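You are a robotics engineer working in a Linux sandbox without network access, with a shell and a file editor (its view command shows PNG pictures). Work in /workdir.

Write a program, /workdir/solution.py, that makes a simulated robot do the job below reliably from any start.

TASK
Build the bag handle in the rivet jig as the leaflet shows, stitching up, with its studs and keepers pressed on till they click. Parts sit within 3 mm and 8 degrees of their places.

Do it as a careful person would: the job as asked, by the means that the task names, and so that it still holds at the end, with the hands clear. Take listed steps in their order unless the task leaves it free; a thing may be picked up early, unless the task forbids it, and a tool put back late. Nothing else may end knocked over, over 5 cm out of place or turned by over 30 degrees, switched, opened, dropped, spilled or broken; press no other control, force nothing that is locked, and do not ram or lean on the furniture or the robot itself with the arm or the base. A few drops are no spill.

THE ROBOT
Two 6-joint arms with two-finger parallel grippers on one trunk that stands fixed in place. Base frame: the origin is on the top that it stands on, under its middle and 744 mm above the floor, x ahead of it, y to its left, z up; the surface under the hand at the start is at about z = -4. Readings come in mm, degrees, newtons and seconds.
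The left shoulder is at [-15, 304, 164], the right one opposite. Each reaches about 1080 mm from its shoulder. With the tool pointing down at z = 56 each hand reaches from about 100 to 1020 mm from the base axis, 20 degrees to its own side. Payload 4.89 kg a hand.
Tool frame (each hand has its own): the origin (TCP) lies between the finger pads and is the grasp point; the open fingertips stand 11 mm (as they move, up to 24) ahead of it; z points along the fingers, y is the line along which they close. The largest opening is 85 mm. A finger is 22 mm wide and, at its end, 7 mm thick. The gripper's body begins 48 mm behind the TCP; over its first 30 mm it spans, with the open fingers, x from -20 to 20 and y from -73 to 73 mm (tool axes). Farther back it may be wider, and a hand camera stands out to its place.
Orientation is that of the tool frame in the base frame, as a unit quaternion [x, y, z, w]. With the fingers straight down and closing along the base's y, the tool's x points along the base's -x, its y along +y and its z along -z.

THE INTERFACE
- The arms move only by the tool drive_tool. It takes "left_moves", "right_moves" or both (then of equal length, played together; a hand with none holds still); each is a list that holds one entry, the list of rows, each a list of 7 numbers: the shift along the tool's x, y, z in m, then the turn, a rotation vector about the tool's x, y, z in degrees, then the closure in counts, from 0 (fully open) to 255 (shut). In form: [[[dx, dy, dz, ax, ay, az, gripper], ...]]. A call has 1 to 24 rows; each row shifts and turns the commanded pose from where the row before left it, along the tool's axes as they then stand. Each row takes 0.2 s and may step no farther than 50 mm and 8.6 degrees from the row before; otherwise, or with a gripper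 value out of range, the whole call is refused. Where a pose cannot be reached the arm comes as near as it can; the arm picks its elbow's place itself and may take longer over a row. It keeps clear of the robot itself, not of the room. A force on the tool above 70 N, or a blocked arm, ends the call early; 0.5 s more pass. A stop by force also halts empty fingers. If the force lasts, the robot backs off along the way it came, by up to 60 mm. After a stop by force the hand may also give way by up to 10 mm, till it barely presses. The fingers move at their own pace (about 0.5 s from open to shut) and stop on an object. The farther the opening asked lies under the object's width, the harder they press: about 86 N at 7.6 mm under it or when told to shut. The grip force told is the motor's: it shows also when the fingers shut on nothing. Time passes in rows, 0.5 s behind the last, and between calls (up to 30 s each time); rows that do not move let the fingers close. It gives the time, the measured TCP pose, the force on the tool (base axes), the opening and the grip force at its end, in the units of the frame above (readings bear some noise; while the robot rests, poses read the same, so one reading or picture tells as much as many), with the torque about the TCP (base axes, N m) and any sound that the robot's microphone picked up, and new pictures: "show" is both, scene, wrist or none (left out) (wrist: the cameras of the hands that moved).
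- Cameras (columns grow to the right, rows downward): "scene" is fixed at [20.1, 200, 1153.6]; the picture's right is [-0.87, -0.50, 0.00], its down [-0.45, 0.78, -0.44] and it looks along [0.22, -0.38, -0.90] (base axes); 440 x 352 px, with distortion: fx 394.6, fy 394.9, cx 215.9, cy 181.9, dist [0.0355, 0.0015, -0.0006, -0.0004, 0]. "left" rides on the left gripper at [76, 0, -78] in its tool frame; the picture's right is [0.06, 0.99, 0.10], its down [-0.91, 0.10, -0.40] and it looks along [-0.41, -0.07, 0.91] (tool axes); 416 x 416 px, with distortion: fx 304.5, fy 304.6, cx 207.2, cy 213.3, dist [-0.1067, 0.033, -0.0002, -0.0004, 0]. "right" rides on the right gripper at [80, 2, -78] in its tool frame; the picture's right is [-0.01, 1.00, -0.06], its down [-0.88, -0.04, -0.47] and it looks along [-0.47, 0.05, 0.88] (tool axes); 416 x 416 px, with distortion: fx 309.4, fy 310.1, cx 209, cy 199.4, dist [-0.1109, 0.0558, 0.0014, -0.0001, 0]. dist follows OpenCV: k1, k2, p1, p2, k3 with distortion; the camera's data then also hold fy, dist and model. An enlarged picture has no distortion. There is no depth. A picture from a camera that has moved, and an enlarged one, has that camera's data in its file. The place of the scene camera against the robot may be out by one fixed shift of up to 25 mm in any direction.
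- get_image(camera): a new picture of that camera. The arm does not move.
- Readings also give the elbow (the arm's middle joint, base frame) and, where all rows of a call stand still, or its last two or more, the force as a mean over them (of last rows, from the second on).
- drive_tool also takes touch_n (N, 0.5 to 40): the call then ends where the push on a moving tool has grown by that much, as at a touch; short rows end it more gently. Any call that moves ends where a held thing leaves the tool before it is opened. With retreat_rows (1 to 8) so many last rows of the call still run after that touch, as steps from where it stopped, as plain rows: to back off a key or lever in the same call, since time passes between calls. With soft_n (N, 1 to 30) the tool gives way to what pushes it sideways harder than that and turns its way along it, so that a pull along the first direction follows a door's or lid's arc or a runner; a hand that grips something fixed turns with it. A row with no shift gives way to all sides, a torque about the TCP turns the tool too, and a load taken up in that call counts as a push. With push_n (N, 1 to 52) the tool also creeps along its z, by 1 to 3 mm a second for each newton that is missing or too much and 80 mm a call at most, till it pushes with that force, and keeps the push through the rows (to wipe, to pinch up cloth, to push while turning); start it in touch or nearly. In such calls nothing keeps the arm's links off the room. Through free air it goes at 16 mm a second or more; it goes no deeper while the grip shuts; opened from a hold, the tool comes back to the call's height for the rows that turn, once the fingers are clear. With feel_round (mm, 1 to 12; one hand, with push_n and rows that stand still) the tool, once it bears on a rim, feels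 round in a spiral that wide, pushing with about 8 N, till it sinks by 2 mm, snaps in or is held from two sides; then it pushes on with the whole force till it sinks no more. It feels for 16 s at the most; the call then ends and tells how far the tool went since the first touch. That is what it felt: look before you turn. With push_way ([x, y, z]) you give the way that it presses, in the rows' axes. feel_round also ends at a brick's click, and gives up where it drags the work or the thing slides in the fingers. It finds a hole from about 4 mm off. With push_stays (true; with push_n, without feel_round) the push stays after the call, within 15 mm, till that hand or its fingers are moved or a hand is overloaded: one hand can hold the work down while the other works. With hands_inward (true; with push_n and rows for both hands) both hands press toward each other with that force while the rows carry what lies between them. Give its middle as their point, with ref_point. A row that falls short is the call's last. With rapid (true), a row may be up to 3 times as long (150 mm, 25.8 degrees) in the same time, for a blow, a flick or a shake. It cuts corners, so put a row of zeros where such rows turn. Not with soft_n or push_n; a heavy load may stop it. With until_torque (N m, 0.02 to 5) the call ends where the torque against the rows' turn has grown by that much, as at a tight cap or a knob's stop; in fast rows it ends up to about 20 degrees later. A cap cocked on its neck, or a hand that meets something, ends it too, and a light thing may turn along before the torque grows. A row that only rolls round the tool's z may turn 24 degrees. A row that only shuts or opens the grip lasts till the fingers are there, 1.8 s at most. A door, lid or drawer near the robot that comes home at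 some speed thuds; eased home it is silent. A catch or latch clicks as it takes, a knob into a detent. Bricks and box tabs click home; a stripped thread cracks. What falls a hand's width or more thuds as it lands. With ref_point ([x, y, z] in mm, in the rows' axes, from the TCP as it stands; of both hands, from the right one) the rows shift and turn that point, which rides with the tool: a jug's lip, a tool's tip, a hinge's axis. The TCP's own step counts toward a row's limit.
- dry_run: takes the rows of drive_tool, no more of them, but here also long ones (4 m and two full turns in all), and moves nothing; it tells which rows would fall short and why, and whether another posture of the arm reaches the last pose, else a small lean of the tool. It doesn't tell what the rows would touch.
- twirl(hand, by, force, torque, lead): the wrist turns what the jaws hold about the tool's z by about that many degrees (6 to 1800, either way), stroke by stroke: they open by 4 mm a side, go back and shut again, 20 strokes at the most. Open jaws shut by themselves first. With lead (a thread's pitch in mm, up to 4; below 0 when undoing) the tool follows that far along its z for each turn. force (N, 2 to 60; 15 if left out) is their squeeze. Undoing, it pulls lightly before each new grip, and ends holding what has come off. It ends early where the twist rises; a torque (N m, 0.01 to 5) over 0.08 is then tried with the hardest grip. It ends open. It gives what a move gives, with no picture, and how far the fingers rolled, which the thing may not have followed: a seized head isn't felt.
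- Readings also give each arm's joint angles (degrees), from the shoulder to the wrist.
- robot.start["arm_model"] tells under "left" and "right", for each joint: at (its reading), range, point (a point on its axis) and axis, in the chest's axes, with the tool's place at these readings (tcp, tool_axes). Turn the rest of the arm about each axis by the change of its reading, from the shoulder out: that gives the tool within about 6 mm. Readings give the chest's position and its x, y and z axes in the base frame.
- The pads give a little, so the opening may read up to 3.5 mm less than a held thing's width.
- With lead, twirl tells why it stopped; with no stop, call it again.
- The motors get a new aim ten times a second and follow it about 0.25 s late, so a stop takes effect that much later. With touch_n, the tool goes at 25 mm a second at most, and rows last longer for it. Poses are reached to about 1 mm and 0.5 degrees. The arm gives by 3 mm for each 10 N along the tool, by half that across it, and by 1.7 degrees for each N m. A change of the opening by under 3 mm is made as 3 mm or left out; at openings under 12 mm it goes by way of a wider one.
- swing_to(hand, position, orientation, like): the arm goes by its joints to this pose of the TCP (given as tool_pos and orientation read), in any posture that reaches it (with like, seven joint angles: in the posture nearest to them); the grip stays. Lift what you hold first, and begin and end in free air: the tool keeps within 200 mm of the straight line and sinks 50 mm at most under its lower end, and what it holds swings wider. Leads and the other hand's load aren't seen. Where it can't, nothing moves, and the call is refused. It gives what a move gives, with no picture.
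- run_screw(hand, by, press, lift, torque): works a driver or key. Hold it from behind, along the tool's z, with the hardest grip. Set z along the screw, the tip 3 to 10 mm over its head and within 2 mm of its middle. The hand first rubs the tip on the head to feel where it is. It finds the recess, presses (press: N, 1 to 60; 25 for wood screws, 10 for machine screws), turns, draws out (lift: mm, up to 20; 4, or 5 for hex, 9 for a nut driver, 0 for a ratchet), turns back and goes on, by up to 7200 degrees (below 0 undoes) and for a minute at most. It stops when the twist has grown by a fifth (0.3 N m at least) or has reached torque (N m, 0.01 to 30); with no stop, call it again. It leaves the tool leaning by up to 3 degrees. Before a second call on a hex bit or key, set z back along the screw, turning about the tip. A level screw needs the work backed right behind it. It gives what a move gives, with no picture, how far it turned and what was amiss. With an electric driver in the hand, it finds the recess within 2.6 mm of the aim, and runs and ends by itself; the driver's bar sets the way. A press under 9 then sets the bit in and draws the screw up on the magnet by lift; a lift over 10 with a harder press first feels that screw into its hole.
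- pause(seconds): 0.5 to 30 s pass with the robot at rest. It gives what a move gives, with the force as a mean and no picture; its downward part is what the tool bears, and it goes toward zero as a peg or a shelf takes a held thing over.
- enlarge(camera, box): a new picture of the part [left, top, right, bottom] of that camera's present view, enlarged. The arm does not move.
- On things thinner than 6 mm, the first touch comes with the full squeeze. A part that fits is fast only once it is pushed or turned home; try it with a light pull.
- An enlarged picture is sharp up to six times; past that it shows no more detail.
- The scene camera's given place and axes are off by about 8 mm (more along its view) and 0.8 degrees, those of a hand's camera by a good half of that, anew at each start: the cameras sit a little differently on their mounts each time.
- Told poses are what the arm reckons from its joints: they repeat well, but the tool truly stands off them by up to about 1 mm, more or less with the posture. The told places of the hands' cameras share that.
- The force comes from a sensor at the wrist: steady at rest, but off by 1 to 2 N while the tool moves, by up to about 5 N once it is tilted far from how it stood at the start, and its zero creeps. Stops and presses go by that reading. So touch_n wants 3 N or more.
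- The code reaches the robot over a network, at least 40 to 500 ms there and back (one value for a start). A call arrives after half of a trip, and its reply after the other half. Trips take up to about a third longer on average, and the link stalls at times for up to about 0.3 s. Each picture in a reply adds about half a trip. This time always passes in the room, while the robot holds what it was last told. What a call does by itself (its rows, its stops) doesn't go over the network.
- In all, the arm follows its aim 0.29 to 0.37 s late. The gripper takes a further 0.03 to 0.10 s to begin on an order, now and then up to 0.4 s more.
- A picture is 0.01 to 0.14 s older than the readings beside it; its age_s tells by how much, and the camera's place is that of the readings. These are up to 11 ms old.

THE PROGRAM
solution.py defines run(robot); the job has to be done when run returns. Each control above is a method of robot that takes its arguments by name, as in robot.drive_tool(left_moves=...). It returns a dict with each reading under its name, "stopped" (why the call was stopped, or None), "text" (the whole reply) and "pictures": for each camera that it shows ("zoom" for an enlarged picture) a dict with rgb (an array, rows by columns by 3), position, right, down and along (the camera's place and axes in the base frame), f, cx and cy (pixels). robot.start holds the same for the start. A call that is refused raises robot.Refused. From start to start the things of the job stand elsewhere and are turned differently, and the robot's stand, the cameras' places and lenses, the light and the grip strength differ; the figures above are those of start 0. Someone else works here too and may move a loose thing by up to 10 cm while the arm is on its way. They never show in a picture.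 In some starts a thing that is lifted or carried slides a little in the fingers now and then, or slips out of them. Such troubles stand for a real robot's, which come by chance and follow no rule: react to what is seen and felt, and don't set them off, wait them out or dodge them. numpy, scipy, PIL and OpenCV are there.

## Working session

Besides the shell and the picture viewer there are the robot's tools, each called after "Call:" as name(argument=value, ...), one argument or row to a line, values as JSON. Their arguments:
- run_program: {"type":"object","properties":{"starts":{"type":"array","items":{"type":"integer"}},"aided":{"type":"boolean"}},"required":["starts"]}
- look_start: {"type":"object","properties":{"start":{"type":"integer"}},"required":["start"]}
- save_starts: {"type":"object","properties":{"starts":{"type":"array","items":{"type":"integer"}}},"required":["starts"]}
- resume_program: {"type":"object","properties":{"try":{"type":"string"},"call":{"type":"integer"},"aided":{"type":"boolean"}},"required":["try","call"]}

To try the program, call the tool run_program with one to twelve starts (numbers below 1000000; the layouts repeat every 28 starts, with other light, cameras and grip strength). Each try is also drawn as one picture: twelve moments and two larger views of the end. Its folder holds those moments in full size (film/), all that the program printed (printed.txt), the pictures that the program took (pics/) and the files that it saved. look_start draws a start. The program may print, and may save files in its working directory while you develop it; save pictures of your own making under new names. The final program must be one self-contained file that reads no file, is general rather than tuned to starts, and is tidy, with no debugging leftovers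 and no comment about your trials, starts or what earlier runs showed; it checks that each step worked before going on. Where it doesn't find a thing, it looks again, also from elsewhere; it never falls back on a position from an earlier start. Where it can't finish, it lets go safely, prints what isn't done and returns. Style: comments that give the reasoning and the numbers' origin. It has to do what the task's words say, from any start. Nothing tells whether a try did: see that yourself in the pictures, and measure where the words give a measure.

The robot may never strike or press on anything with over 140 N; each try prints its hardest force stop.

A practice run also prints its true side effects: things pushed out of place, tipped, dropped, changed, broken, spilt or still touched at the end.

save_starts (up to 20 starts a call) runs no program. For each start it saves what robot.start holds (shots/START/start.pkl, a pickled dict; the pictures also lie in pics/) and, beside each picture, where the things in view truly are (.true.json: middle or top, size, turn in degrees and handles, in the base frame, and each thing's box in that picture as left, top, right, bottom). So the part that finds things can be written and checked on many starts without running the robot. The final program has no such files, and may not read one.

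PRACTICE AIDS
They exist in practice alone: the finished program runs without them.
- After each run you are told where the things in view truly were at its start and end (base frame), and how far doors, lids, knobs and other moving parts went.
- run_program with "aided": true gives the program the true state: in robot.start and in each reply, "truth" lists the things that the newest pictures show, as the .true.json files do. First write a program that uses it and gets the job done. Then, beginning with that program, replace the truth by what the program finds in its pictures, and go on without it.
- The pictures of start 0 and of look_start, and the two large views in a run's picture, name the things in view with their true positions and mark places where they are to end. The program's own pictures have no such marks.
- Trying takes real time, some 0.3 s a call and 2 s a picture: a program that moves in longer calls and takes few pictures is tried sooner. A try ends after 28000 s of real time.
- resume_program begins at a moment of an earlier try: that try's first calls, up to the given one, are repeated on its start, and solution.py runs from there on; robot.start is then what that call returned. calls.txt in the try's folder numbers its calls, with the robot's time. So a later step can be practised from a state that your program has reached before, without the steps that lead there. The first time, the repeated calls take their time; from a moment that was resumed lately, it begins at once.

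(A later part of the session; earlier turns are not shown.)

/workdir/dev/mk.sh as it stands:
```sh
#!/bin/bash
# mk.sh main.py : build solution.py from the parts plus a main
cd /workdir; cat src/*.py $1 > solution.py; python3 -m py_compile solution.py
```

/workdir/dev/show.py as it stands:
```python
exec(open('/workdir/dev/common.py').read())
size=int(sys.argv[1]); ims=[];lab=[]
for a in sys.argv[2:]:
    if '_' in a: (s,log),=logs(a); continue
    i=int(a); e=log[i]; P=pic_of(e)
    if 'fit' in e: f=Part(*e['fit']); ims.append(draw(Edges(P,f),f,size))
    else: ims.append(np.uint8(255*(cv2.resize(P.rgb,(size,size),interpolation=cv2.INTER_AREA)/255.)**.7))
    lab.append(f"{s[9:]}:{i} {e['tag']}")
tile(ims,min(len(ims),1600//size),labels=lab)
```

```bash
cd /workdir && cat src/80_take.py
```

```text
# ---------------------------------------------------------------------------------------------
# Picking up and setting down
# ---------------------------------------------------------------------------------------------
Grasp = collections.namedtuple("Grasp", "hand grip yaw tilt roll")
APPROACH = 55.0  # the hand waits this far back from a grasp while it looks at the part
RELEASE = 8.0  # the fingers open by this much to let go
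SEEN, CLEARLY_SEEN = 0.53, 0.72  # a true fit finds 0.6 to 1 of its edges, a false one about 0.3
LEAN_DOUBT = 0.12  # a lean along the line of sight hardly shows, so a cocked fit has to be clear
STEEP = 16  # a stud or post that was taken with more lean than this is gripped anew


def grasp_pose(part, grasp, stock):
    """A grasp's tool pose, the opening on the way there, and how far both pads pass its point."""
    grip, level = grasp.grip, turn("z", part.yaw) if part.lie else part.R
    R, width = aim(grasp.yaw, grasp.tilt, grasp.roll), grip.width * part.scale
    lying = part.seen_from(part.p, level)
    point = lying.at(grip.point)
    room = point[2] - lying.foot() - grip.z * part.scale
    # Tilted pads (22 mm wide) have to hold it nearer their low corner to reach 3 mm past the point.
    sin, cos = abs(R[2, 0]) + 1e-6, -R[2, 2]
    aside = np.clip(grip.shown + np.sign(grasp.tilt) * max(11 - (room - 3 * cos) / sin, 0), -7.5, 7.5)
    past = (room - 11 * sin - aside * R[2, 0]) / cos
    p = part.p + level @ (point - aside * R[:, 0] + (past - fingertip(width)) * R[:, 2])
    bite, R = room - width / 2 * abs(R[2, 1]), level @ R
    opening = 2 * np.abs((part.at(np.vstack(part.kind.bodies)) - p) @ R[:, 1]).max() + grip.spare
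    # On the handle the fingers must stop at the layer below, or they would lift it too. Elsewhere
    # they have to bear on the ground a little, or they would ride up on the leather's thin edge.
    ground = stock.ground([part.at(grip.point)])[0] - stock.jig.table
    sunk = grasp.hand.jig.table + ground - min(lowest_tip(p, R, width), lowest_tip(p, R, opening))
    lift = max(sunk + (0.7 if not part.kind.holes else 0 if ground > 2 * PLATE_TOP else -1.2), 0)
    return p + lift * UP, R, opening, bite - max(lift, sunk)


def lowest_tip(p, R, opening):
    half = opening / 2 + 7
    return (corners((-11, 11), (-half, half), [fingertip(opening)]) @ R.T + p)[:, 2].min()


def pose_for(held, goal):
    """The tool pose that brings a held part to the goal."""
    R = goal.R @ held.R.T
    return goal.p - R @ held.p, R


def crowding(p, R, opening, neighbours):
    """0 if fingers and hand stay 5 mm off the neighbours; more, the nearer they come."""
    near = np.c_[(neighbours[:, :3] - p) @ R, neighbours[:, 3]]
    x, y, z, radius = near.T
    # The pads as boxes of 22 by 8 by 30 mm, and the rest of the hand as balls.
    outside = np.abs([x, np.abs(y) - opening / 2 - 4, z + 15 - fingertip(opening)]).T - (11, 4, 15)
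    pads = np.linalg.norm(outside.clip(0), axis=1) + outside.max(1).clip(None, 0) - radius
    room = min(pads.min(), gap(np.delete(gripper_balls(round(opening)), (7, 10), 0), near))
    return 6 * max(5 - room, 0) + 30 * max(-room, 0)


def grasps(part, stock, failed):
    """Yields ways to take the part, the easiest first, each with where the other arm should be."""
    per_degree = 3 if part.kind.holes > 1 else 1  # a strip could pivot in a corner grip
    # Leaning sideways sets the pads askew: that is for a part which lies right beside an arm.
    rolls = [0] if part.kind.round and not part.lie else [0, 8, -8, 14, -14]
    leans = sorted((per_degree * abs(tilt) + 4 * abs(roll), tilt, roll)
                   for tilt in range(-40, 41, 8) for roll in rolls)
    found, neighbours = [], stock.neighbours(part)
    for effort, tilt, roll in leans:
        while found and found[0][0] < effort:
            yield found.pop(0)[1:]
        for hand, grip in itertools.product(stock.place.hands, part.kind.lies[part.lie]):
            for yaw in () if grip.tilt and effort else grip.yaws:
                grasp = Grasp(hand, grip, yaw, grip.tilt + tilt, roll)
                p, R, opening, bite = grasp_pose(part, grasp, stock)
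                cost, rest = hand.trouble([(p, R), (p - APPROACH * R[:, 2], R)], opening)
                if cost < np.inf:
                    cost += effort + grip.bother + crowding(p, R, opening, neighbours)
                    cost += 60 * max(1.5 - bite, 0)
                    cost += 50 * sum(apart(p, old_p) < 25 and angle_between(R, old_R) < 15
                                     for old_p, old_R in failed)
                    found.append((cost, grasp, rest))
        found.sort(key=lambda option: option[0])
    yield from (option[1:] for option in found)


def fit_as_expected(view, part):
    """The fit of a part that lies the way it was sighted, some millimetres from that place."""
    strip = part.kind.holes > 1
    turns = range(-3, 4) if strip else [0] if part.kind.round and not part.lie else range(-15, 16, 3)
    level = turn("z", part.yaw)
    seed = view.search([part.turned(turn("z", angle) @ part.R) for angle in turns],
                       level.T[:2], (45, 6) if strip else (9, 9))[0]
    return view.refine(seed, level, (9, 9, 3 if part.kind.holes else 0.3, 0.05, 0.05,
                                     9 if len(turns) > 1 else 0.05))


def fit_as_stray(view, part, levels):
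    """The best fits of a part that may have been moved or have fallen, and lie on any face."""
    kind = part.kind
    if kind.holes > 1:
        ways = itertools.product(range(-4, 5, 2), range(-12, 13, 4))
    elif kind.holes:
        ways = itertools.product(np.r_[-24:25:8, 156:205:8], (-20, -10, 0, 10, 20))
    else:
        ways = [(yaw, lie) for lie in kind.lies for yaw in (
            range(0, 360, 15) if lie % 180 else [0] if kind.round else range(-90, 90, 12))]
    poses = [part.turned(turn("z", part.yaw + yaw) @ turn("y", lie)) for yaw, lie in ways]
    seeds = view.search([pose.moved((level - pose.foot()) * UP) for pose in poses for level in levels],
                        turn("z", part.yaw).T[:2], (45 if kind.holes > 1 else 20, 20))
    if not kind.holes:  # give each face its chance
        seeds = [seed for lie in kind.lies
                 for seed in [seed for seed in seeds if seed.lie == lie][:32 // len(kind.lies)]]

    def fitted(seed):
        rolled = 8 if seed.name == "stud" and seed.lie else 1
        doubt, fit = (9, 9, 3, 3, 4, 9) if kind.holes else (9, 9, 0.6, 1, rolled, 9), seed
        for _ in range(4):  # the seeds are coarse, and each round moves them by a millimetre or so
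            fit = view.refine(fit, turn("z", seed.yaw), doubt, prior=seed)
        return fit

    return map(fitted, seeds[:12 if kind.holes else 32])


def inspect(hand, part, stock, stray):
    """The part as a close-up of its sighting shows it."""
    def judged(fit):
        fit.trust -= stock.oddness(fit)
        # The steel jig's bar, pockets and guides have much the same outlines as the parts.
        if fit.kind.holes:
            coloured = view.dyed(fit, fit.name) or fit.name == "black" and view.dyed(fit, "flesh")
        else:
            coloured = fit.name == "stud" or not hand.jig.covers(fit.p) or view.brassy(fit)
        if not (coloured and (fit.kind.holes > 1 or view.picture.shows(fit.middle(), 15))):
            fit.trust = 0.0
        # A stud's sides mirror the table and may not show. The surer signs are the rims of its
        # base, which make up a third of its edges, or else the glint on its dome.
        if fit.name == "stud" and view.facing(fit) < -SHOWS_RIMS:
            fit.trust += fit.trust - 2 / 3
        elif fit.name == "stud":
            fit.trust += 0.1 * (not fit.lie) - 0.2 * (not view.glinting(fit))
        return fit

    def merit(fit):
        """Among so many poses one is bound to fit a little better than the expected by chance."""
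        return (fit.trust + 0.06 * (fit is found) + 0.15 * (not (stray or fit.lie))
                - LEAN_DOUBT * (fit.lie == COCKED))

    view = Edges(keep("hover", hand.zoom(part.box(22 if stray else 14)), part=(part.name, part.p, part.R, part.scale), stray=stray, built=[(b.name, b.p, b.R, b.scale) for b in stock.built.values()]), part)
    found = judged(fit_as_expected(view, part))
    first = found.trust
    if stray or found.trust < CLEARLY_SEEN:
        found = max(found, *map(judged, fit_as_stray(view, part, stock.levels(part))), key=merit)
    if part.kind.holes > 1:  # a strip also fits fairly well one hole farther on
        found = max(found, *(judged(fit_as_expected(view, found.moved(shift * found.R[:, 0])))
                             for shift in (-80, 80)), key=merit)
    LOG[-1]["fit"] = (found.name, found.p, found.R, found.scale, found.trust)
    note("inspect", len(LOG) - 1, part.name, found.p, found.p - part.p, "yaw", wrap(found.yaw - part.yaw), "slant", found.slant, "trust", first, found.trust, "stray" * stray)
    return found


def look_in_hand(hand):
    """Update the pose of the held part, which may have slid in the pads. Returns the picture."""
    part = hand.held.moved(hand.p, hand.R)
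    view = Edges(keep("held", hand.zoom(part.box(8)), part=(part.name, part.p, part.R, part.scale)), part)
    askew = 0.3 + 40 * abs(hand.held.R[1, 2])  # the pads may have pulled it square
    found = view.refine(part, hand.R, (1, 1, 0.5, askew, 1.5 if part.kind.holes else 0.4, 0.5))
    first = found.trust
    if found.trust < CLEARLY_SEEN:
        pivot = hand.p + (fingertip(hand.opening) - 3) * hand.R[:, 2]
        swung = [part.seen_from(pivot, hand.R).moved(pivot, hand.R @ turn("y", angle))
                 for angle in range(-15, 16, 3)]
        slid = [view.refine(seed, hand.R, (3, 1, 1.5, askew, 5, 0.5), prior=part)
                for seed in view.search(swung, hand.R.T[::2], (7, 3))[:5]]
        found = max(found, *slid, key=lambda fit: fit.trust + 0.08 * (fit is found))
    LOG[-1]["fit"] = (found.name, found.p, found.R, found.scale, found.trust)
    found = found.seen_from(hand.p, hand.R)
    note("held", len(LOG) - 1, found.p, found.p - hand.held.p, Rotation.from_matrix(found.R @ hand.held.R.T).as_rotvec(degrees=True), "trust", first, found.trust, "w", hand.opening)
    if found.trust > SEEN:
        hand.hold(found)
    return view


def let_go(hand):
    hand.hold(None)
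    hand.squeeze(hand.opening + RELEASE)
    hand.back_off(24, pace=7)


def drag_from_jig(hand, part, point):
    """Slide a strip away from the jig, under the shut fingertips. Returns it as it should lie."""
    across = heading(hand.jig.yaw + 90)
    shift, R = 25 * np.sign((point - hand.jig.middle) @ across) * across, aim(bearing(-hand.R[:, 0]))
    hand.back_off(15, pace=7)
    hand.drive([(point + (fingertip(0) + 12) * UP, R)], 5, 0, rest=3)
    if hand.drive([(hand.p - 18 * UP, R)], 2, touch_n=4):
        hand.drive([(hand.p + shift, R)], 3, push_n=5)
    note("DRAG", hand.p - point, hand.force)
    return part.moved(shift)


class Picker:
    """Takes loose parts from the table, and puts them back."""

    def __init__(self, place, stock):
        self.place, self.stock = place, stock
        self.hand = place.left  # the hand that last went for a part
        self.vacated = []  # parts as they lay before they were taken: these places are free
        self.failed = []  # tool poses at which a grasp came to nothing

    def hover(self, part, goals):
        """Bring a hand over the part, for a grasp that also suits one of the goals, or return None."""
        for grasp, rest in itertools.islice(grasps(part, self.stock, self.failed), 80):
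            hand, (p, R, opening, _) = grasp.hand, grasp_pose(part, grasp, self.stock)
            suits = self.regrips(part, grasp) or any(
                hand.trouble([pose_for(part.seen_from(p, R), goal)])[0] < 40 for goal in goals)
            # At 34 mm the camera sees past the fingers.
            if suits and hand.other.park(rest) \
                    and hand.travel(p - APPROACH * R[:, 2], R, max(opening, 34), then=[(p, R)]):
                note("hover", part.name, round(part.trust, 2), part.p, hand.name, grasp.grip.point[0], grasp.grip.width, grasp.grip.shown, tuple(map(int, grasp[2:])), "t", hand.reply["t"])
                self.hand = hand
                return grasp
        note("no grasp", part.name, part.p)
        return None

    def regrips(self, part, grasp):
        """Whether a part taken like this is first set down where there is room to take it better."""
        askew = abs(grasp.tilt) > STEEP or grasp.roll
        return not grasp.grip.final or askew and not part.kind.holes and any(
            apart(free.p, part.p) > 60 and not free.kind.holes for free in self.vacated)

    def examine(self, sighting, goals):
        """The sighted part, seen from close by, and a grasp for it; None for what there is not."""
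        part, stray = sighting, sighting in self.stock.strays
        for _ in range(4):  # a part that lies otherwise than sighted needs another grasp
            grasp = self.hover(part, goals) or self.hand.park() and self.hover(part, goals)
            if not grasp:
                return part, None
            expected, part = part, inspect(grasp.hand, part, self.stock, stray)
            if part.trust < SEEN:
                break
            if np.linalg.norm(part.p - expected.p) < 15 and angle_between(part.R, expected.R) < 20 \
                    and grasp.hand.feasible([grasp_pose(part, grasp, self.stock)[:2]]):
                return part, grasp
            stray |= bool(part.lie)
        return None, None

    def find(self, name, goals):
        """A part of this kind and a grasp, with that hand right over it."""
        out_of_reach = []
        for _ in range(25):
            sighting = self.stock.best(name)
            part, grasp = self.examine(sighting, goals)
            if grasp:
                self.stock.sightings += out_of_reach  # they may yet suit another seat
                return part, grasp
            if part:
                out_of_reach.append(sighting)
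                continue
            self.stock.refuted.append(sighting)
            if sighting.trust > 0.6 and sighting not in self.stock.strays:
                self.stock.look_round(sighting)  # someone may have moved it
        raise Failed(f"no {KINDS[name].title} was found within reach")

    def grip(self, part, grasp):
        """Close on the part and lift it."""
        hand, width = grasp.hand, grasp.grip.width * part.scale
        p, R, opening, _ = grasp_pose(part, grasp, self.stock)
        self.failed.append((p, R))
        touched = (hand.drive([(p - 18 * R[:, 2], R)], 5, opening, rest=1, touch_n=8)
                   or hand.drive([(p, R)], 5, touch_n=6))
        if touched: note("  bumped", hand.p - p, hand.force)
        if np.linalg.norm(hand.p - p) > 3.8:  # a touch near the end is the ground under the part
            if part.kind.holes > 1 and hand.jig.covers(p, 35) and part.p[2] < hand.jig.middle[2] - 4:
                part = drag_from_jig(hand, part, part.at(grasp.grip.point))
            elif touched:
                half = hand.opening / 2 + 4
                tips = corners([0], (-half, half), [fingertip(hand.opening) + 4]) @ R.T + hand.p
                self.stock.in_the_way.append(np.c_[tips, (6, 6)])
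            raise Mishap(part, "could not be got between the fingers")
        # A light grip, of about 25 N: a harder one would squeeze a thin post out of the fingertips.
        hand.squeeze(width - min(3, 0.35 * width))
        held = part.seen_from(hand.p, hand.R)
        note("  grip", hand.p - p, "w", hand.opening - width, hand.reply[hand.name + "_grip_force"], hand.force, held.p)
        if not hand.gripping or abs(hand.opening - width) > (2 if grasp.grip.final else 4):
            raise Mishap(part, "was not gripped as planned")
        self.failed.pop()
        hand.hold(held.moved((0, -held.at(grasp.grip.point)[1], 0)))  # closing centres it
        hand.rise(8, pace=4)
        hand.drive([(p + 40 * UP - 27 * R[:, 2], R)], shift=20)

    def take(self, name, goals):
        """Pick up a part of this kind, the right way up. Returns the hand that holds it."""
        for turn_ in range(10):
            part, grasp = self.find(name, goals)
            self.stock.forget(part)
            self.grip(part, grasp)
            if not (part.lie or grasp.hand.jig.covers(part.box(), 10).any()):
                self.vacated.append(part)
            if grasp.grip.final and turn_ or not self.regrips(part, grasp):
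                return grasp.hand
            # Righted to within 10 degrees, a part drops onto its foot, and from less of a height.
            righted = min(grasp.tilt + part.slant - 10, RIGHTING[1])
            self.set_down(grasp.hand.held.R.T if part.kind.holes
                          else aim(0, righted) if grasp.grip.tilt else grasp.hand.R)
        raise Failed(f"the {KINDS[name].title} could not be stood upright")

    def turn_over(self):
        """Pass the held strip to the other hand, which takes it from its other face."""
        giver, taker, dice = self.hand, self.hand.other, self.stock.dice
        over = giver.held.turned(giver.held.R @ turn("x", 180))
        grips = [grip._replace(z=-5, spare=20) for grip in over.kind.lies[0][:3]
                 if np.linalg.norm(over.at(grip.point)) > 65]
        options = []
        for _ in range(12000):  # few poses suit both arms, so many are tried, high over the table
            p = dice.uniform((150, -300, 200), (550, 300, 600))
            R = Rotation.from_quat(dice.normal(size=4)).as_matrix()
            offer = giver.posture(p, R)
            if giver.clearance(offer, None) > ROOMY and giver.lowest(offer) > TRAVEL_FLOOR:
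                offer.body = giver.body(offer)
                grasp = Grasp(taker, grips[dice.integers(len(grips))], dice.choice(ALONG), 0, 0)
                p, R, *_ = grasp_pose(over.moved(p, R), grasp, self.stock)
                wait = taker.posture(p - 70 * R[:, 2], R)
                if taker.clearance(wait, offer) > ROOMY and taker.lowest(wait) > TRAVEL_FLOOR:
                    cost, rest = giver.trouble([(offer.p, offer.R)])
                    options.append((cost + p[2] / 20, rest, offer, grasp, wait, p))
        note("turn over", len(options))
        for cost, rest, offer, grasp, wait, p in sorted(options, key=lambda option: option[0]):
            if cost < np.inf and taker.park(rest) and giver.travel(offer.p, offer.R) \
                    and taker.travel(wait.p, wait.R, 45, then=[(p, wait.R)]):
                part = over.moved(giver.p, giver.R)
                touched = taker.drive([grasp_pose(part, grasp, self.stock)[:2]], 5, rest=1, touch_n=8)
                keep("handover", taker.snap())
                if not touched:
                    taker.squeeze(giver.opening - 3)
                note("  handover", offer.numbers, wait.numbers, touched, taker.opening, taker.force, giver.force)
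                if not touched and taker.gripping:
                    let_go(giver)
                    giver.back_off(50, pace=20)
                    taker.hold(part.seen_from(taker.p, taker.R))
                    self.hand = taker
                    return
                taker.drive([(wait.p, wait.R)], 10, 45)

    def set_down(self, lean):
        """Put the held part where a part lay before, the hand turned from `lean` about the vertical."""
        hand, held = self.hand, self.hand.held
        neighbours, options = self.stock.neighbours(), []
        for free in self.vacated:
            if free.kind.holes != held.kind.holes or flat_gap(free.balls(), neighbours) < 5:
                continue
            for yaw in free.yaw + np.array(ALONG if held.kind.holes else ANY_YAW):
                R = turn("z", yaw) @ lean
                load = held.moved(np.zeros(3), R)
                p = at_height(free.middle() - load.middle(),
                              free.foot() - min(load.foot(), lowest_tip(0, R, hand.opening)))
                cost, rest = hand.trouble([(p, R), (p + APPROACH * UP, R)])
                # Near the jig both hands reach it from all sides, if nothing lies close by.
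                cost += crowding(p, R, 45, neighbours) + apart(free.p, hand.jig.middle) / 20
                cost += max(80 - flat_gap(free.balls(), np.vstack([neighbours, MAST[:2]])), 0) / 3
                options.append((cost, rest, p, R))
        for cost, rest, p, R in sorted(options, key=lambda option: option[0])[:30]:
            if cost < np.inf and hand.other.park(rest) \
                    and hand.travel(p + APPROACH * UP, R, then=[(p, R)]):
                break
        hand.drive([(at_height(hand.p, hand.jig.table + 10), hand.R)], 3, touch_n=4)
        part = held.moved(hand.p, hand.R)
        note("set down", part.name, part.p, part.slant, len(options), hand.reply["t"])
        let_go(hand)
        self.stock.expect(part)
        self.stock.focus_on(part.p, 80)
```

```bash
cd /workdir && cat src/90_build.py; cat dev/main_y.py dev/main_d.py dev/main_t.py; cat dev/mis.sh dev/n.sh dev/ed.py
```

```text
# ---------------------------------------------------------------------------------------------
# Building
# ---------------------------------------------------------------------------------------------
KIT = {"post": 5, "beige": 1, "black": 1, "core": 1, "tab": 2, "stud": 5, "keeper": 2}
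OVER_POSTS = 34.0  # a part is brought over the bar this high: the posts stand 16 mm above it
# A part that has found its seat stops less than this above it (a stud or keeper rests on its
# catch, 1.5 mm high); one that has missed the post stops 4 mm high or more.
FOUND_SEAT = 3.5
FOUND_POCKET = 1.8  # likewise for a post, which stops 3 mm high on its pocket's rim
PRESSES = (12, 22, 32, 42, 50, 52)  # N: a push fit takes up to 49
# Where a part ends on the jig, from how far above that it is let down slowly, and its possible turns.
Seat = collections.namedtuple("Seat", "name along up lead yaws")


def seats(bottom, top):
    """The leaflet's steps."""
    return ([Seat("post", x, -POCKET_DEPTH, 7, ANY_YAW) for x in POCKETS]
            + [Seat(bottom, 0, 0, 22, ALONG), Seat("core", 0, LEATHER, 18, ALONG),
               Seat("tab", POCKETS[0], LEATHER, 18, (180,)), Seat("tab", POCKETS[4], LEATHER, 18, (0,)),
               Seat(top, 0, 2 * LEATHER, 15, ALONG)]
            + [Seat("stud", x, 3 * LEATHER, 11, ANY_YAW) for x in POCKETS]
            + [Seat("keeper", x, 3 * LEATHER - 9, 13, ALONG) for x in (-87.5, 87.5)])


def seated(jig, seat):
    """The poses in which the part may sit."""
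    return [Part(seat.name, jig.at((seat.along, 0, seat.up)), turn("z", jig.yaw + yaw), jig.scale)
            for yaw in seat.yaws]


def carry(hand, seat):
    """Bring the held part over its seat. Returns the pose in which it is to sit, or None."""
    options, over = [], (OVER_POSTS - seat.up) * UP
    for goal in seated(hand.jig, seat):
        p, R = pose_for(hand.held, goal)
        cost, rest = hand.trouble([(p, R), (p + over, R)])
        cost += 2 * crowding(p, R, hand.opening, hand.jig.guides())
        options.append((cost + crowding(p, R, hand.opening + RELEASE, hand.jig.guides()), goal, rest))
    for cost, goal, rest in sorted(options, key=lambda option: option[0]):
        p, R = pose_for(hand.held, goal)
        if cost < np.inf and hand.other.park(rest) and hand.travel(p + over, R, then=[(p, R)]):
            note("carry", seat.name, seat.along, "yaw", wrap(bearing(-R[:, 0]) - hand.jig.yaw), "cost", cost, min(o[0] for o in options))
            return goal
    return None


def lower(hand, seat, goal):
    """Let the held part down into its seat, feeling for it if need be."""
    limit = FOUND_POCKET if seat.name == "post" else FOUND_SEAT
    for radius in (2, 3, 4):
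        look_in_hand(hand)
        p, R = pose_for(hand.held, goal)
        if not hand.drive([(p + seat.lead * UP, R)], 5, rest=1, touch_n=8):
            hand.drive([(p - UP, R)], 1.5, touch_n=5)
        note("PLACE", seat.name, hand.p - p, hand.force)
        # A light touch does not tell whether a post is right down in its shallow pocket.
        if seat.name == "post" or limit - 0.5 < hand.p[2] - p[2] < seat.lead:
            hand.press(8, rows=1, feel_round=radius)
            note("  felt", hand.p - p, hand.force)
        if hand.p[2] - p[2] < limit and (hand.snapped or apart(hand.p, p) < radius + 2.5):
            return
        hand.rise(seat.lead, pace=5)
        hand.drive([(p + (OVER_POSTS - seat.up) * UP, R)], 5)
    raise Mishap(goal, "does not go into its seat")


def press_till_click(hand):
    """Press no harder than it takes."""
    for force in PRESSES:
        hand.press(force, rows=6)
        note("  press", force, hand.p, hand.force)
        if hand.snapped:
            break


def press_in_grip(hand, goal):
    """Press a keeper home. In the hardest grip it stays square till it latches."""
    hand.squeeze(hand.opening - 9)
    p, R = pose_for(hand.held, goal)
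    # It latches within 3 mm of its place on the top strip, which has 1.5 mm of play either way.
    for shift in (0, -2.5, 2.5, 0):
        hand.drive([(hand.p + 4 * UP, R), (p + 5 * UP + shift * goal.R[:, 0], R)], 2, rest=1)
        hand.drive([(hand.p - 6 * UP, R)], 1.5, touch_n=5)
        press_till_click(hand)
        if hand.snapped:
            break


def press_with_fingertips(hand, goal):
    """Press home a stud or keeper that rests on its catch."""
    top = goal.at((0, 0, goal.bounds()[1][2])) + fingertip(0) * UP
    R = aim(bearing(-hand.R[:, 0]))
    hand.drive([(top + 14 * UP, R)])
    hand.squeeze(0)
    touched = hand.drive([(top - 4 * UP, R)], 1.5, touch_n=4)
    note("  top", hand.p - top, hand.force)
    if touched and hand.p[2] - top[2] < 6:
        press_till_click(hand)
    hand.rise(25, pace=10)


def fit_in_seat(view, goal):
    """The best fit at a seat, of the part lying as it should or as it does when it has caught."""
    if goal.name == "post":
        doubts = {0: (3, 3, 0.7, 0.5, 0.5, 2), COCKED: (3, 3, 0.7, 3, 3, 2)}
        amiss = [goal.turned(turn("z", yaw) @ turn("y", COCKED)).moved(POCKET_DEPTH / 2 * UP)
                 for yaw in range(0, 360, 30)]
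    else:
        doubts, amiss = {0: (3, 3, 2, 0.3, 1, 2)}, [goal.moved(z * UP) for z in (-LEATHER, LEATHER)]
    seeds = [goal, *view.search([goal, *amiss], goal.R.T[:2], (3, 3))]
    return max((view.refine(seed, goal.R, doubts[seed.lie]) for seed in seeds),
               key=lambda fit: fit.trust - LEAN_DOUBT * (fit.lie == COCKED))


def sits(hand, seat):
    """Whether a picture, from one side or another, shows the post or the leather in its seat."""
    goal, facing = seated(hand.jig, seat)[0], bearing(-hand.R[:, 0])
    for yaws in ((0, 30, -30), (90, -90, 60, -60), (180, 150, 210)):
        if not hand.go_to_any(((goal.p + HOVER * UP, aim(facing + yaw)) for yaw in yaws), TIGHT, 45):
            hand.drive([(at_height(hand.p, goal.p[2] + HOVER), hand.R)], opening=45, rest=1)
        view = Edges(keep("check", hand.zoom(goal.box(8)), part=(goal.name, goal.p, goal.R, goal.scale)), goal)
        found = fit_in_seat(view, goal)
        LOG[-1]["fit"] = (found.name, found.p, found.R, found.scale, found.trust)
        note("check", len(LOG) - 1, seat.name, (found.p - goal.p) @ goal.R, "turn", angle_between(found.R, goal.R), found.slant, "trust", found.trust)
        # Of leather on the jig the edges on the shady side may not show, and the heights of its
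        # ends are seen to 4 mm only. Lying on something, it has one end 6 mm high or more.
        shown = (found.trust > SEEN and view.brassy(found) if seat.name == "post"
                 else found.trust > 0.4 and view.dyed(found, seat.name))
        raised = (found.box() - goal.box())[:, 2]
        if shown and found.lie:
            break
        if shown and apart(found.p, goal.p) < 2.2 and -3 < raised.min() and raised.max() < 5.5:
            return True
    return False


class Builder:
    """Works through the leaflet's steps, beginning a step again when something goes wrong."""

    def __init__(self, place, order):
        self.stock = Stock(place)
        self.picker = Picker(place, self.stock)
        self.steps = seats(*order)

    def to_do(self):
        return [seat for seat in self.steps if seat not in self.stock.built]

    def check_layer(self, names):
        """Something that fell or was fetched from the jig may have upset what was built."""
        hand = self.picker.hand.other
        hand.other.park()
        for seat in self.stock.built:
            if seat.name in names and not sits(hand, seat):
                raise Mishap(self.stock.built.pop(seat), "is no longer in its seat")

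    def fit(self, seat):
        goals, clicks = seated(self.stock.jig, seat), seat.name in ("stud", "keeper")
        hand, goal = self.picker.take(seat.name, goals), goals[0]
        view = look_in_hand(hand)
        if seat.name == "black" and not view.dyed(hand.held.moved(hand.p, hand.R), "black"):
            self.picker.turn_over()
            raise Mishap(goal, "lay with its stitching down")
        if self.stock.upset and seat.name in ("beige", "black"):  # about to cover a layer for good
            self.check_layer(("core", "tab") if seat.up else ("post",))
        hand.snapped = False
        try:
            goal = carry(hand, seat) or hand.park() and carry(hand, seat)
            if not goal:
                raise Mishap(goals[0], "cannot be brought to the jig in this grip")
            lower(hand, seat, goal)
            if seat.name == "keeper" and not hand.snapped:
                press_in_grip(hand, goal)
        except Mishap as mishap:
            # A part that leaves the fingers over its seat may have dropped in, or snapped on.
            if hand.held or not (hand.snapped if clicks else apart(mishap.part.p, goal.p) < 10):
                raise
        let_go(hand)
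        if seat.name == "stud" or seat.name == "keeper" and not hand.snapped:
            press_with_fingertips(hand, goal)
        if clicks:
            hand.rise(20)
            if not hand.snapped:
                raise Mishap(goal, "did not click on")
        elif not sits(hand, seat):
            raise Mishap(goal, "is not seen in its seat")
        self.stock.built[seat] = goal

    def recover(self, part):
        """Get the hand free after a mishap, and see where the part has got to."""
        hand = self.picker.hand
        if hand.held:
            held = hand.held
            if part.kind.round:  # a lost one may be in the seat already, so look there first
                self.stock.expect(part)
            try:
                self.picker.set_down(held.R.T)
            except Mishap as mishap:
                self.recover(mishap.part)
            if part.name == held.name:
                return
        elif hand.opening < WIDE_OPEN - RELEASE:
            let_go(hand)
        self.stock.look_round(part)
        self.stock.expect(part)

    def build(self):
        self.stock.survey(KIT)
        mishaps = collections.Counter()
        while self.to_do():
            seat = self.to_do()[0]
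            try:
                self.fit(seat)
            except Mishap as mishap:
                note("MISHAP", mishap, self.picker.hand.p, self.picker.hand.reply["t"])
                print(f"Trying again: {mishap}.")
                mishaps[seat] += 1
                self.recover(mishap.part)
                if mishaps[seat] > 11:
                    raise Failed(mishap) from None


def run(robot):
    global QUIET
    QUIET = True
    place, builder = Workplace(robot), None
    try:
        order = place.read_leaflet()
        rough = place.find_jig()
        for hand in place.hands:
            place.calibrate(hand, rough)
            rough = hand.jig
        builder = Builder(place, order)
        builder.build()
        print("built", round(place.left.reply["t"]))
    except (Failed, robot.Refused) as reason:
        print("FAILED", reason, builder and [s.name for s in builder.to_do()])
    finally:
        try:
            for hand in place.hands:
                hand.park()
        finally:
            pickle.dump(LOG, open('log.pkl', 'wb')); pickle.dump(TRACE, open('trace.pkl', 'wb')); open('notes.txt', 'w').write('\n'.join(NOTES) + '\n')
DROPS = dict(tab=6, core=2, beige=2, black=2)
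_carry = carry
_dice = np.random.default_rng(int(time.time()))
def carry(hand, seat):
    """Practice only: let the part fall somewhere on the way, to exercise the recovery."""
    if DROPS.get(seat.name, 0) > (3 if seat.name == "tab" and seat.along < 0 else 0):
        DROPS[seat.name] -= 1
        for goal in seated(hand.jig, seat):
            p, R = pose_for(hand.held, goal)
            hand.other.park()
            path = hand.route(p + (OVER_POSTS - seat.up) * UP, R)
            if path:
                k = int(len(path) * _dice.uniform(0, 1) ** 0.6) + 1
                hand.drive(path[:k], 25, rest=1)
                note("DROP", seat.name, k, len(path), hand.p)
                hand.squeeze(hand.opening + 8)
    return _carry(hand, seat)


def run(robot):
    global QUIET
    QUIET = True
    place, builder = Workplace(robot), None
    try:
        order = place.read_leaflet()
        rough = place.find_jig()
        for hand in place.hands:
            place.calibrate(hand, rough)
            rough = hand.jig
        builder = Builder(place, order)
        builder.steps = builder.steps[:11]; builder.build()
        print("built", round(place.left.reply["t"]))
    except (Failed, robot.Refused) as reason:
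        print("FAILED", reason, builder and [s.name for s in builder.to_do()])
    finally:
        try:
            for hand in place.hands:
                hand.park()
        finally:
            pickle.dump(LOG, open('log.pkl', 'wb')); pickle.dump(TRACE, open('trace.pkl', 'wb')); open('notes.txt', 'w').write('\n'.join(NOTES) + '\n')
TURNED = set()
_fit = Builder.fit
def fit(self, seat):
    """Practice only: turn each strip over once before it is fitted."""
    if KINDS[seat.name].holes > 1 and seat.name not in TURNED:
        TURNED.add(seat.name)
        goals = seated(self.stock.jig, seat)
        look_in_hand(self.picker.take(seat.name, goals))
        self.picker.turn_over()
        self.recover(goals[0])
        self.stock.look_round(self.stock.sightings[-1])
    _fit(self, seat)
Builder.fit = fit


def run(robot):
    global QUIET
    QUIET = True
    place, builder = Workplace(robot), None
    try:
        order = place.read_leaflet()
        rough = place.find_jig()
        for hand in place.hands:
            place.calibrate(hand, rough)
            rough = hand.jig
        builder = Builder(place, order)
        builder.steps = [s for s in builder.steps if KINDS[s.name].holes > 1]; builder.build()
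        print("built", round(place.left.reply["t"]))
    except (Failed, robot.Refused) as reason:
        print("FAILED", reason, builder and [s.name for s in builder.to_do()])
    finally:
        try:
            for hand in place.hands:
                hand.park()
        finally:
            pickle.dump(LOG, open('log.pkl', 'wb')); pickle.dump(TRACE, open('trace.pkl', 'wb')); open('notes.txt', 'w').write('\n'.join(NOTES) + '\n')
#!/bin/bash
# mis.sh RUN before after [max lines]
grep -v "no way\|^  dry" /workdir/runs/$1/notes.txt | grep -B${2:-5} -A${3:-0} "MISHAP" | sed -E 's/ +/ /g; s/([0-9]\.[0-9])[0-9]( |\])/\1\2/g; s/\[ /[/g; s/ \]/]/g' | cut -c1-170 | head -${4:-70}
#!/bin/bash
# n.sh RUN pattern after [before]
grep -v "no way\|^  dry" /workdir/runs/$1/notes.txt | grep -m1 -B${4:-0} -A$3 "$2" | sed -E 's/ +/ /g; s/([0-9]\.[0-9])[0-9]( [-0-9]|\]| \])/\1\2/g; s/\[ /[/g; s/ \]/]/g' | cut -c1-150
def sub(f,a,b):
    f='/workdir/src/'+f; s=open(f).read(); assert s.count(a)==1,(f,a,s.count(a)); open(f,'w').write(s.replace(a,b))
def cut(f,a,b,new):
    f='/workdir/src/'+f; s=open(f).read(); assert s.count(a)==1,(f,a,s.count(a)); i=s.index(a); j=s.index(b,i) if b else len(s); open(f,'w').write(s[:i]+new+s[j:])
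```

```bash
cd /workdir && ls runs | tail -12; grep -v "no way\|^  dry\|^view" runs/037_start13/notes.txt | sed -E 's/ +/ /g' | cut -c1-170 | sed -n 12,90p; ls runs/037_start13
```

```text
034_start25
034_start26
035_start2
035_start26
035_start3
035_start5
036_start10
036_start13
036_start16
036_start9
037_start13
037_start16
 grip [0.16 0.02 0.35] w 0.16 19.1 [ 1.2 -0.4 -0.1] [ 0.19 -0.08 22.1 ]
held 33 [ 0.69 -0.13 22.49] [ 0.5 -0.12 0.39] [-0.03 0.03 -0.15] trust 0.76 0.76 w 23.7
turn over 943
 handover [-53.42 398.27 259.01 83.13 78.63 -11.59] [ 31.64 369.94 118.91 -98.25 56.75 -14.31] None 23.7 [-0.7 1.5 1.7] [-0.1 0.6 -3.1]
 >> 274.8 stopped in row 24 (right hand): touch
set down black [355.05 342.82 14.27] 0.23 2 274.8
hover black 1.0 [355.05 342.82 14.27] left 0 25 0 (180, 0, 0) t 302.5
inspect 37 black [355.41 343.48 15.75] [0.36 0.66 1.48] yaw -0.08 slant 0.01 trust 0.98 0.98 stray
 grip [ 0.29 -0.28 0.3 ] w 0.16 19.4 [1.3 0.3 0.2] [ 0.24 0.35 22.05]
held 38 [ 0.05 0.06 21.94] [-0.19 0.06 -0.11] [0.01 0.16 0.03] trust 0.8 0.8 w 23.7
turn over 928
 handover [-50.44 325.84 231.81 88.6 73.5 -22.75] [ 26.22 335.56 150.23 -92.32 49.39 -23.85] None 23.7 [-1.2 -0.4 0.7] [-0.7 0.4 -3. ]
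MISHAP the stitched strip lay with its stitching down [ 295.9 -160.4 159.3] 340.5
 >> 371.8 stopped in row 24 (right hand): touch
set down black [357.85 343.85 14.51] 0.3 4 371.8
hover black 1.0 [357.86 343.84 14.51] right 0 25 0 (0, 0, 0) t 376.9
inspect 40 black [358.88 344.95 14.3 ] [ 1.02 1.11 -0.22] yaw 0.01 slant 0.0 trust 0.86 0.86 stray
 grip [ 0.32 -0.15 0.05] w 0.16 19.7 [-0.4 -0.3 -0.3] [ 0.19 0.22 21.81]
held 41 [ 0.54 -0.01 22.74] [ 0.34 -0. 0.93] [ 0. 1.09 -0.01] trust 0.79 0.79 w 23.7
carry black 0 yaw 0.29 cost 1.86 1.86
held 42 [ 0.64 -0.33 22.82] [ 0.1 -0.32 0.08] [-0. 0.01 0. ] trust 0.72 0.72 w 23.7
PLACE black [ 0.25 0.3 -0.16] [0.2 0.9 0.7]
check 43 black [ 0.53 0.06 -0.03] turn 0.3 0.26 trust 0.94
hover core 0.97 [324.82 393.95 14.82] left 0 25 0 (0, 0, 0) t 426.6
inspect 44 core [323.38 393.61 15.41] [-1.44 -0.34 0.59] yaw 0.62 slant 0.0 trust 0.91 0.91 
 grip [0.42 0.39 0.14] w 0.16 19.5 [ 0. 0.1 -0.6] [ 0.49 -0.22 21.89]
held 45 [ 0.72 0.32 21.95] [0.23 0.32 0.05] [ 0.01 -0.23 0.09] trust 0.91 0.91 w 23.7
turn over 992
 handover [ 17.15 385.25 148.11 -124.84 58.6 -4.81] [ -60.66 375.78 375.92 60.97 96.07 -161.35] None 23.3 [-2.1 -0.2 2.2] [-3.5 1.6 -3.5]
 >> 482.9 stopped in row 23 (right hand): touch
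set down core [322.19 393.56 14.28] 0.09 2 482.9
hover core 1.0 [322.19 393.56 14.28] left 0 25 0 (180, 0, 0) t 512.8
inspect 49 core [323.02 393.24 15.29] [ 0.83 -0.32 1.01] yaw -0.16 slant 0.0 trust 0.86 0.86 stray
 grip [0.18 0.16 0.16] w 0.16 19.2 [ 0.9 -0.9 -0.5] [ 0.25 -0.21 21.91]
held 50 [ 0.25 0.01 22.05] [-0. 0.03 0.14] [-0.02 -0.18 -0.06] trust 0.9 0.9 w 23.7
carry core 0 yaw -179.73 cost 1.51 1.51
held 51 [ 0.06 0.05 21.08] [-0.19 0.04 -0.98] [-0.04 0.23 -0.16] trust 0.86 0.86 w 23.7
 >> 538.5 stopped in row 13 (left hand): touch
PLACE core [-0.2 -0.92 0.66] [ 0. -0.7 0. ]
check 52 core [-0.44 -0.04 0.29] turn 0.26 0.24 trust 0.95
hover beige 0.96 [387.82 285.95 14.82] left 0 25 0 (0, 0, 0) t 549.0
inspect 53 beige [387.46 288.81 15.87] [-0.36 2.87 1.05] yaw -1.4 slant 0.0 trust 1.0 1.0 
 grip [ 0.14 -0.41 0.57] w 0.16 19.8 [ 0.6 -0.3 0.8] [ 0.08 0.39 22.33]
held 54 [ 0.07 0.09 22.44] [-0.01 0.09 0.11] [-0.01 0.25 0.14] trust 0.96 0.96 w 23.7
turn over 918
 handover [-51.79 490.69 264.88 85.05 86.69 -17.73] [ 23.68 541.29 144.53 -96.24 58.75 159.32] None 23.7 [-1.2 0.3 0.9] [-0.2 0.5 -3.3]
 >> 629.8 stopped in row 23 (right hand): touch
set down beige [354.73 343.13 13.46] 0.16 8 629.8
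hover beige 1.0 [354.73 343.13 13.46] left 0 25 0 (0, 0, 0) t 654.9
inspect 58 beige [353.9 341.78 15.65] [-0.83 -1.35 2.19] yaw -0.02 slant 0.0 trust 1.0 1.0 stray
 grip [-0.5 -0.18 -0.21] w 0.16 19.3 [ 1. -0.8 -0.4] [-0.52 -0.05 21.55]
held 59 [-0.34 0.14 21.32] [ 0.18 0.14 -0.22] [ 0.01 0.3 -0.02] trust 0.93 0.93 w 23.7
check 60 core [-0.87 0.3 -0.18] turn 0.14 0.11 trust 0.72
carry beige 0 yaw 179.95 cost 6.6 6.6
held 61 [-0.32 -0. 21.34] [ 0.02 -0.15 0.01] [0.01 0.06 0.09] trust 1.0 1.0 w 23.7
 >> 693.6 stopped in row 11 (left hand): touch
PLACE beige [ 0.27 -0.4 0.9 ] [ 0.6 -0.2 -0.3]
check 62 beige [-0. -0.24 -0.06] turn 0.12 0.08 trust 1.0
calls.txt
film
film.png
log.pkl
notes.txt
pics
printed.txt
solution.py
trace.pkl
```

```bash
cd /workdir && python3 dev/show.py 260 037_start13 32 37 40 43 44 49 53 58 && dev/mk.sh dev/main_d.py
```

```text
(no output)
```

View /workdir/out/a.png

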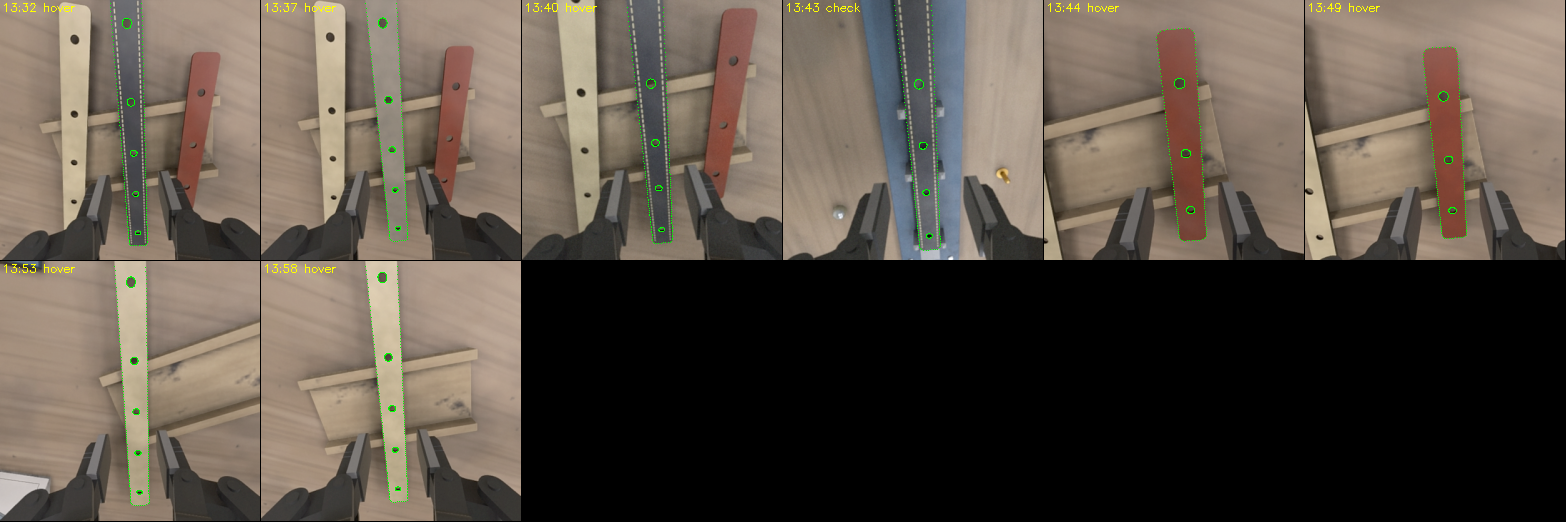

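```bash
cd /workdir && cat dev/common.py dev/fake.py | head -90
```

```text
import pickle,glob,re,json,os,sys,time
for f in sorted(glob.glob('/workdir/src/*.py')): exec(compile(open(f).read(),f,'exec'))
np.set_printoptions(precision=2,suppress=True,linewidth=200)
class FakeHand:
    def __init__(s,e): s.p,s.R,s.opening=e['p'],e['R'],e['opening']; s.camera_error=np.array(e.get('error',np.zeros(6))); s.grey=e.get('grey'); s.name=e['hand']; s.sign=1 if s.name=='left' else -1
def pic_of(e): return Picture(FakeHand(e),e['data'])
def surveys(pat='runs/009_*'):
    for f in sorted(glob.glob('/workdir/'+pat+'/**/survey.pkl',recursive=True)):
        log,truth=pickle.load(open(f,'rb')); yield int(re.search(r'start(\d+)',f)[1]),log,truth
def tile(ims,cols,out='/workdir/out/a.png',labels=None):
    ims=[np.ascontiguousarray(np.uint8(np.clip(i if i.ndim==3 else np.dstack([i]*3),0,255))[:,:,::-1]) for i in ims]
    h=max(i.shape[0] for i in ims); w=max(i.shape[1] for i in ims)
    ims=[cv2.copyMakeBorder(i,0,h-i.shape[0]+1,0,w-i.shape[1]+1,cv2.BORDER_CONSTANT) for i in ims]
    if labels:
        for i,l in zip(ims,labels): cv2.putText(i,str(l),(2,11),0,0.38,(0,255,255),1)
    while len(ims)%cols: ims.append(ims[0]*0)
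    cv2.imwrite(out,np.vstack([np.hstack(ims[i:i+cols]) for i in range(0,len(ims),cols)]))
_T={}
def truth_of(s):
    if not _T:
        def add(k,t):
            L=_T.setdefault(k%28,[])
            if not any(o['name']==t['name'] and apart(o['centre'],t['centre'])<4 for o in L): L.append(t)
        for k in os.listdir('/workdir/shots'):
            for t in json.load(open(f'/workdir/shots/{k}/pics/000_scene.true.json'))['things']: add(int(k),t)
        for k,log,tr in surveys('runs/*'):
            for t in tr: add(k,t)
    return _T[s%28]
def logs(pat):
    for f in sorted(glob.glob('/workdir/runs/'+pat+'/log.pkl')): yield f.split('/')[-2],pickle.load(open(f,'rb'))
def draw(E,part,size=300,col=(0,255,0)):
    P=E.picture; k=size/416; im=cv2.resize(P.rgb,(size,size),interpolation=cv2.INTER_AREA if k<1 else cv2.INTER_CUBIC)
    im=np.uint8(255*(im/255.)**0.7)
    pts,n=E.outline(part)
    for u,v in np.int32(np.round((P.project(part.at(pts))+.5)*k-.5)).clip(0,size-1): im[v,u]=col
    return im
exec(open('/workdir/dev/common.py').read())
class FakeRobot:
    def __init__(s,k): s.start=pickle.load(open(f'/workdir/shots/{k}/start.pkl','rb'))
def world(k,jig):
    place=Workplace(FakeRobot(k))
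    for h in place.hands:
        h.jig=Jig(jig); r=h.rests[0]; h.p,h.R,h.now=r.p,r.R,r
    place.table,place.scale=h.jig.table,h.jig.scale
    return place
```

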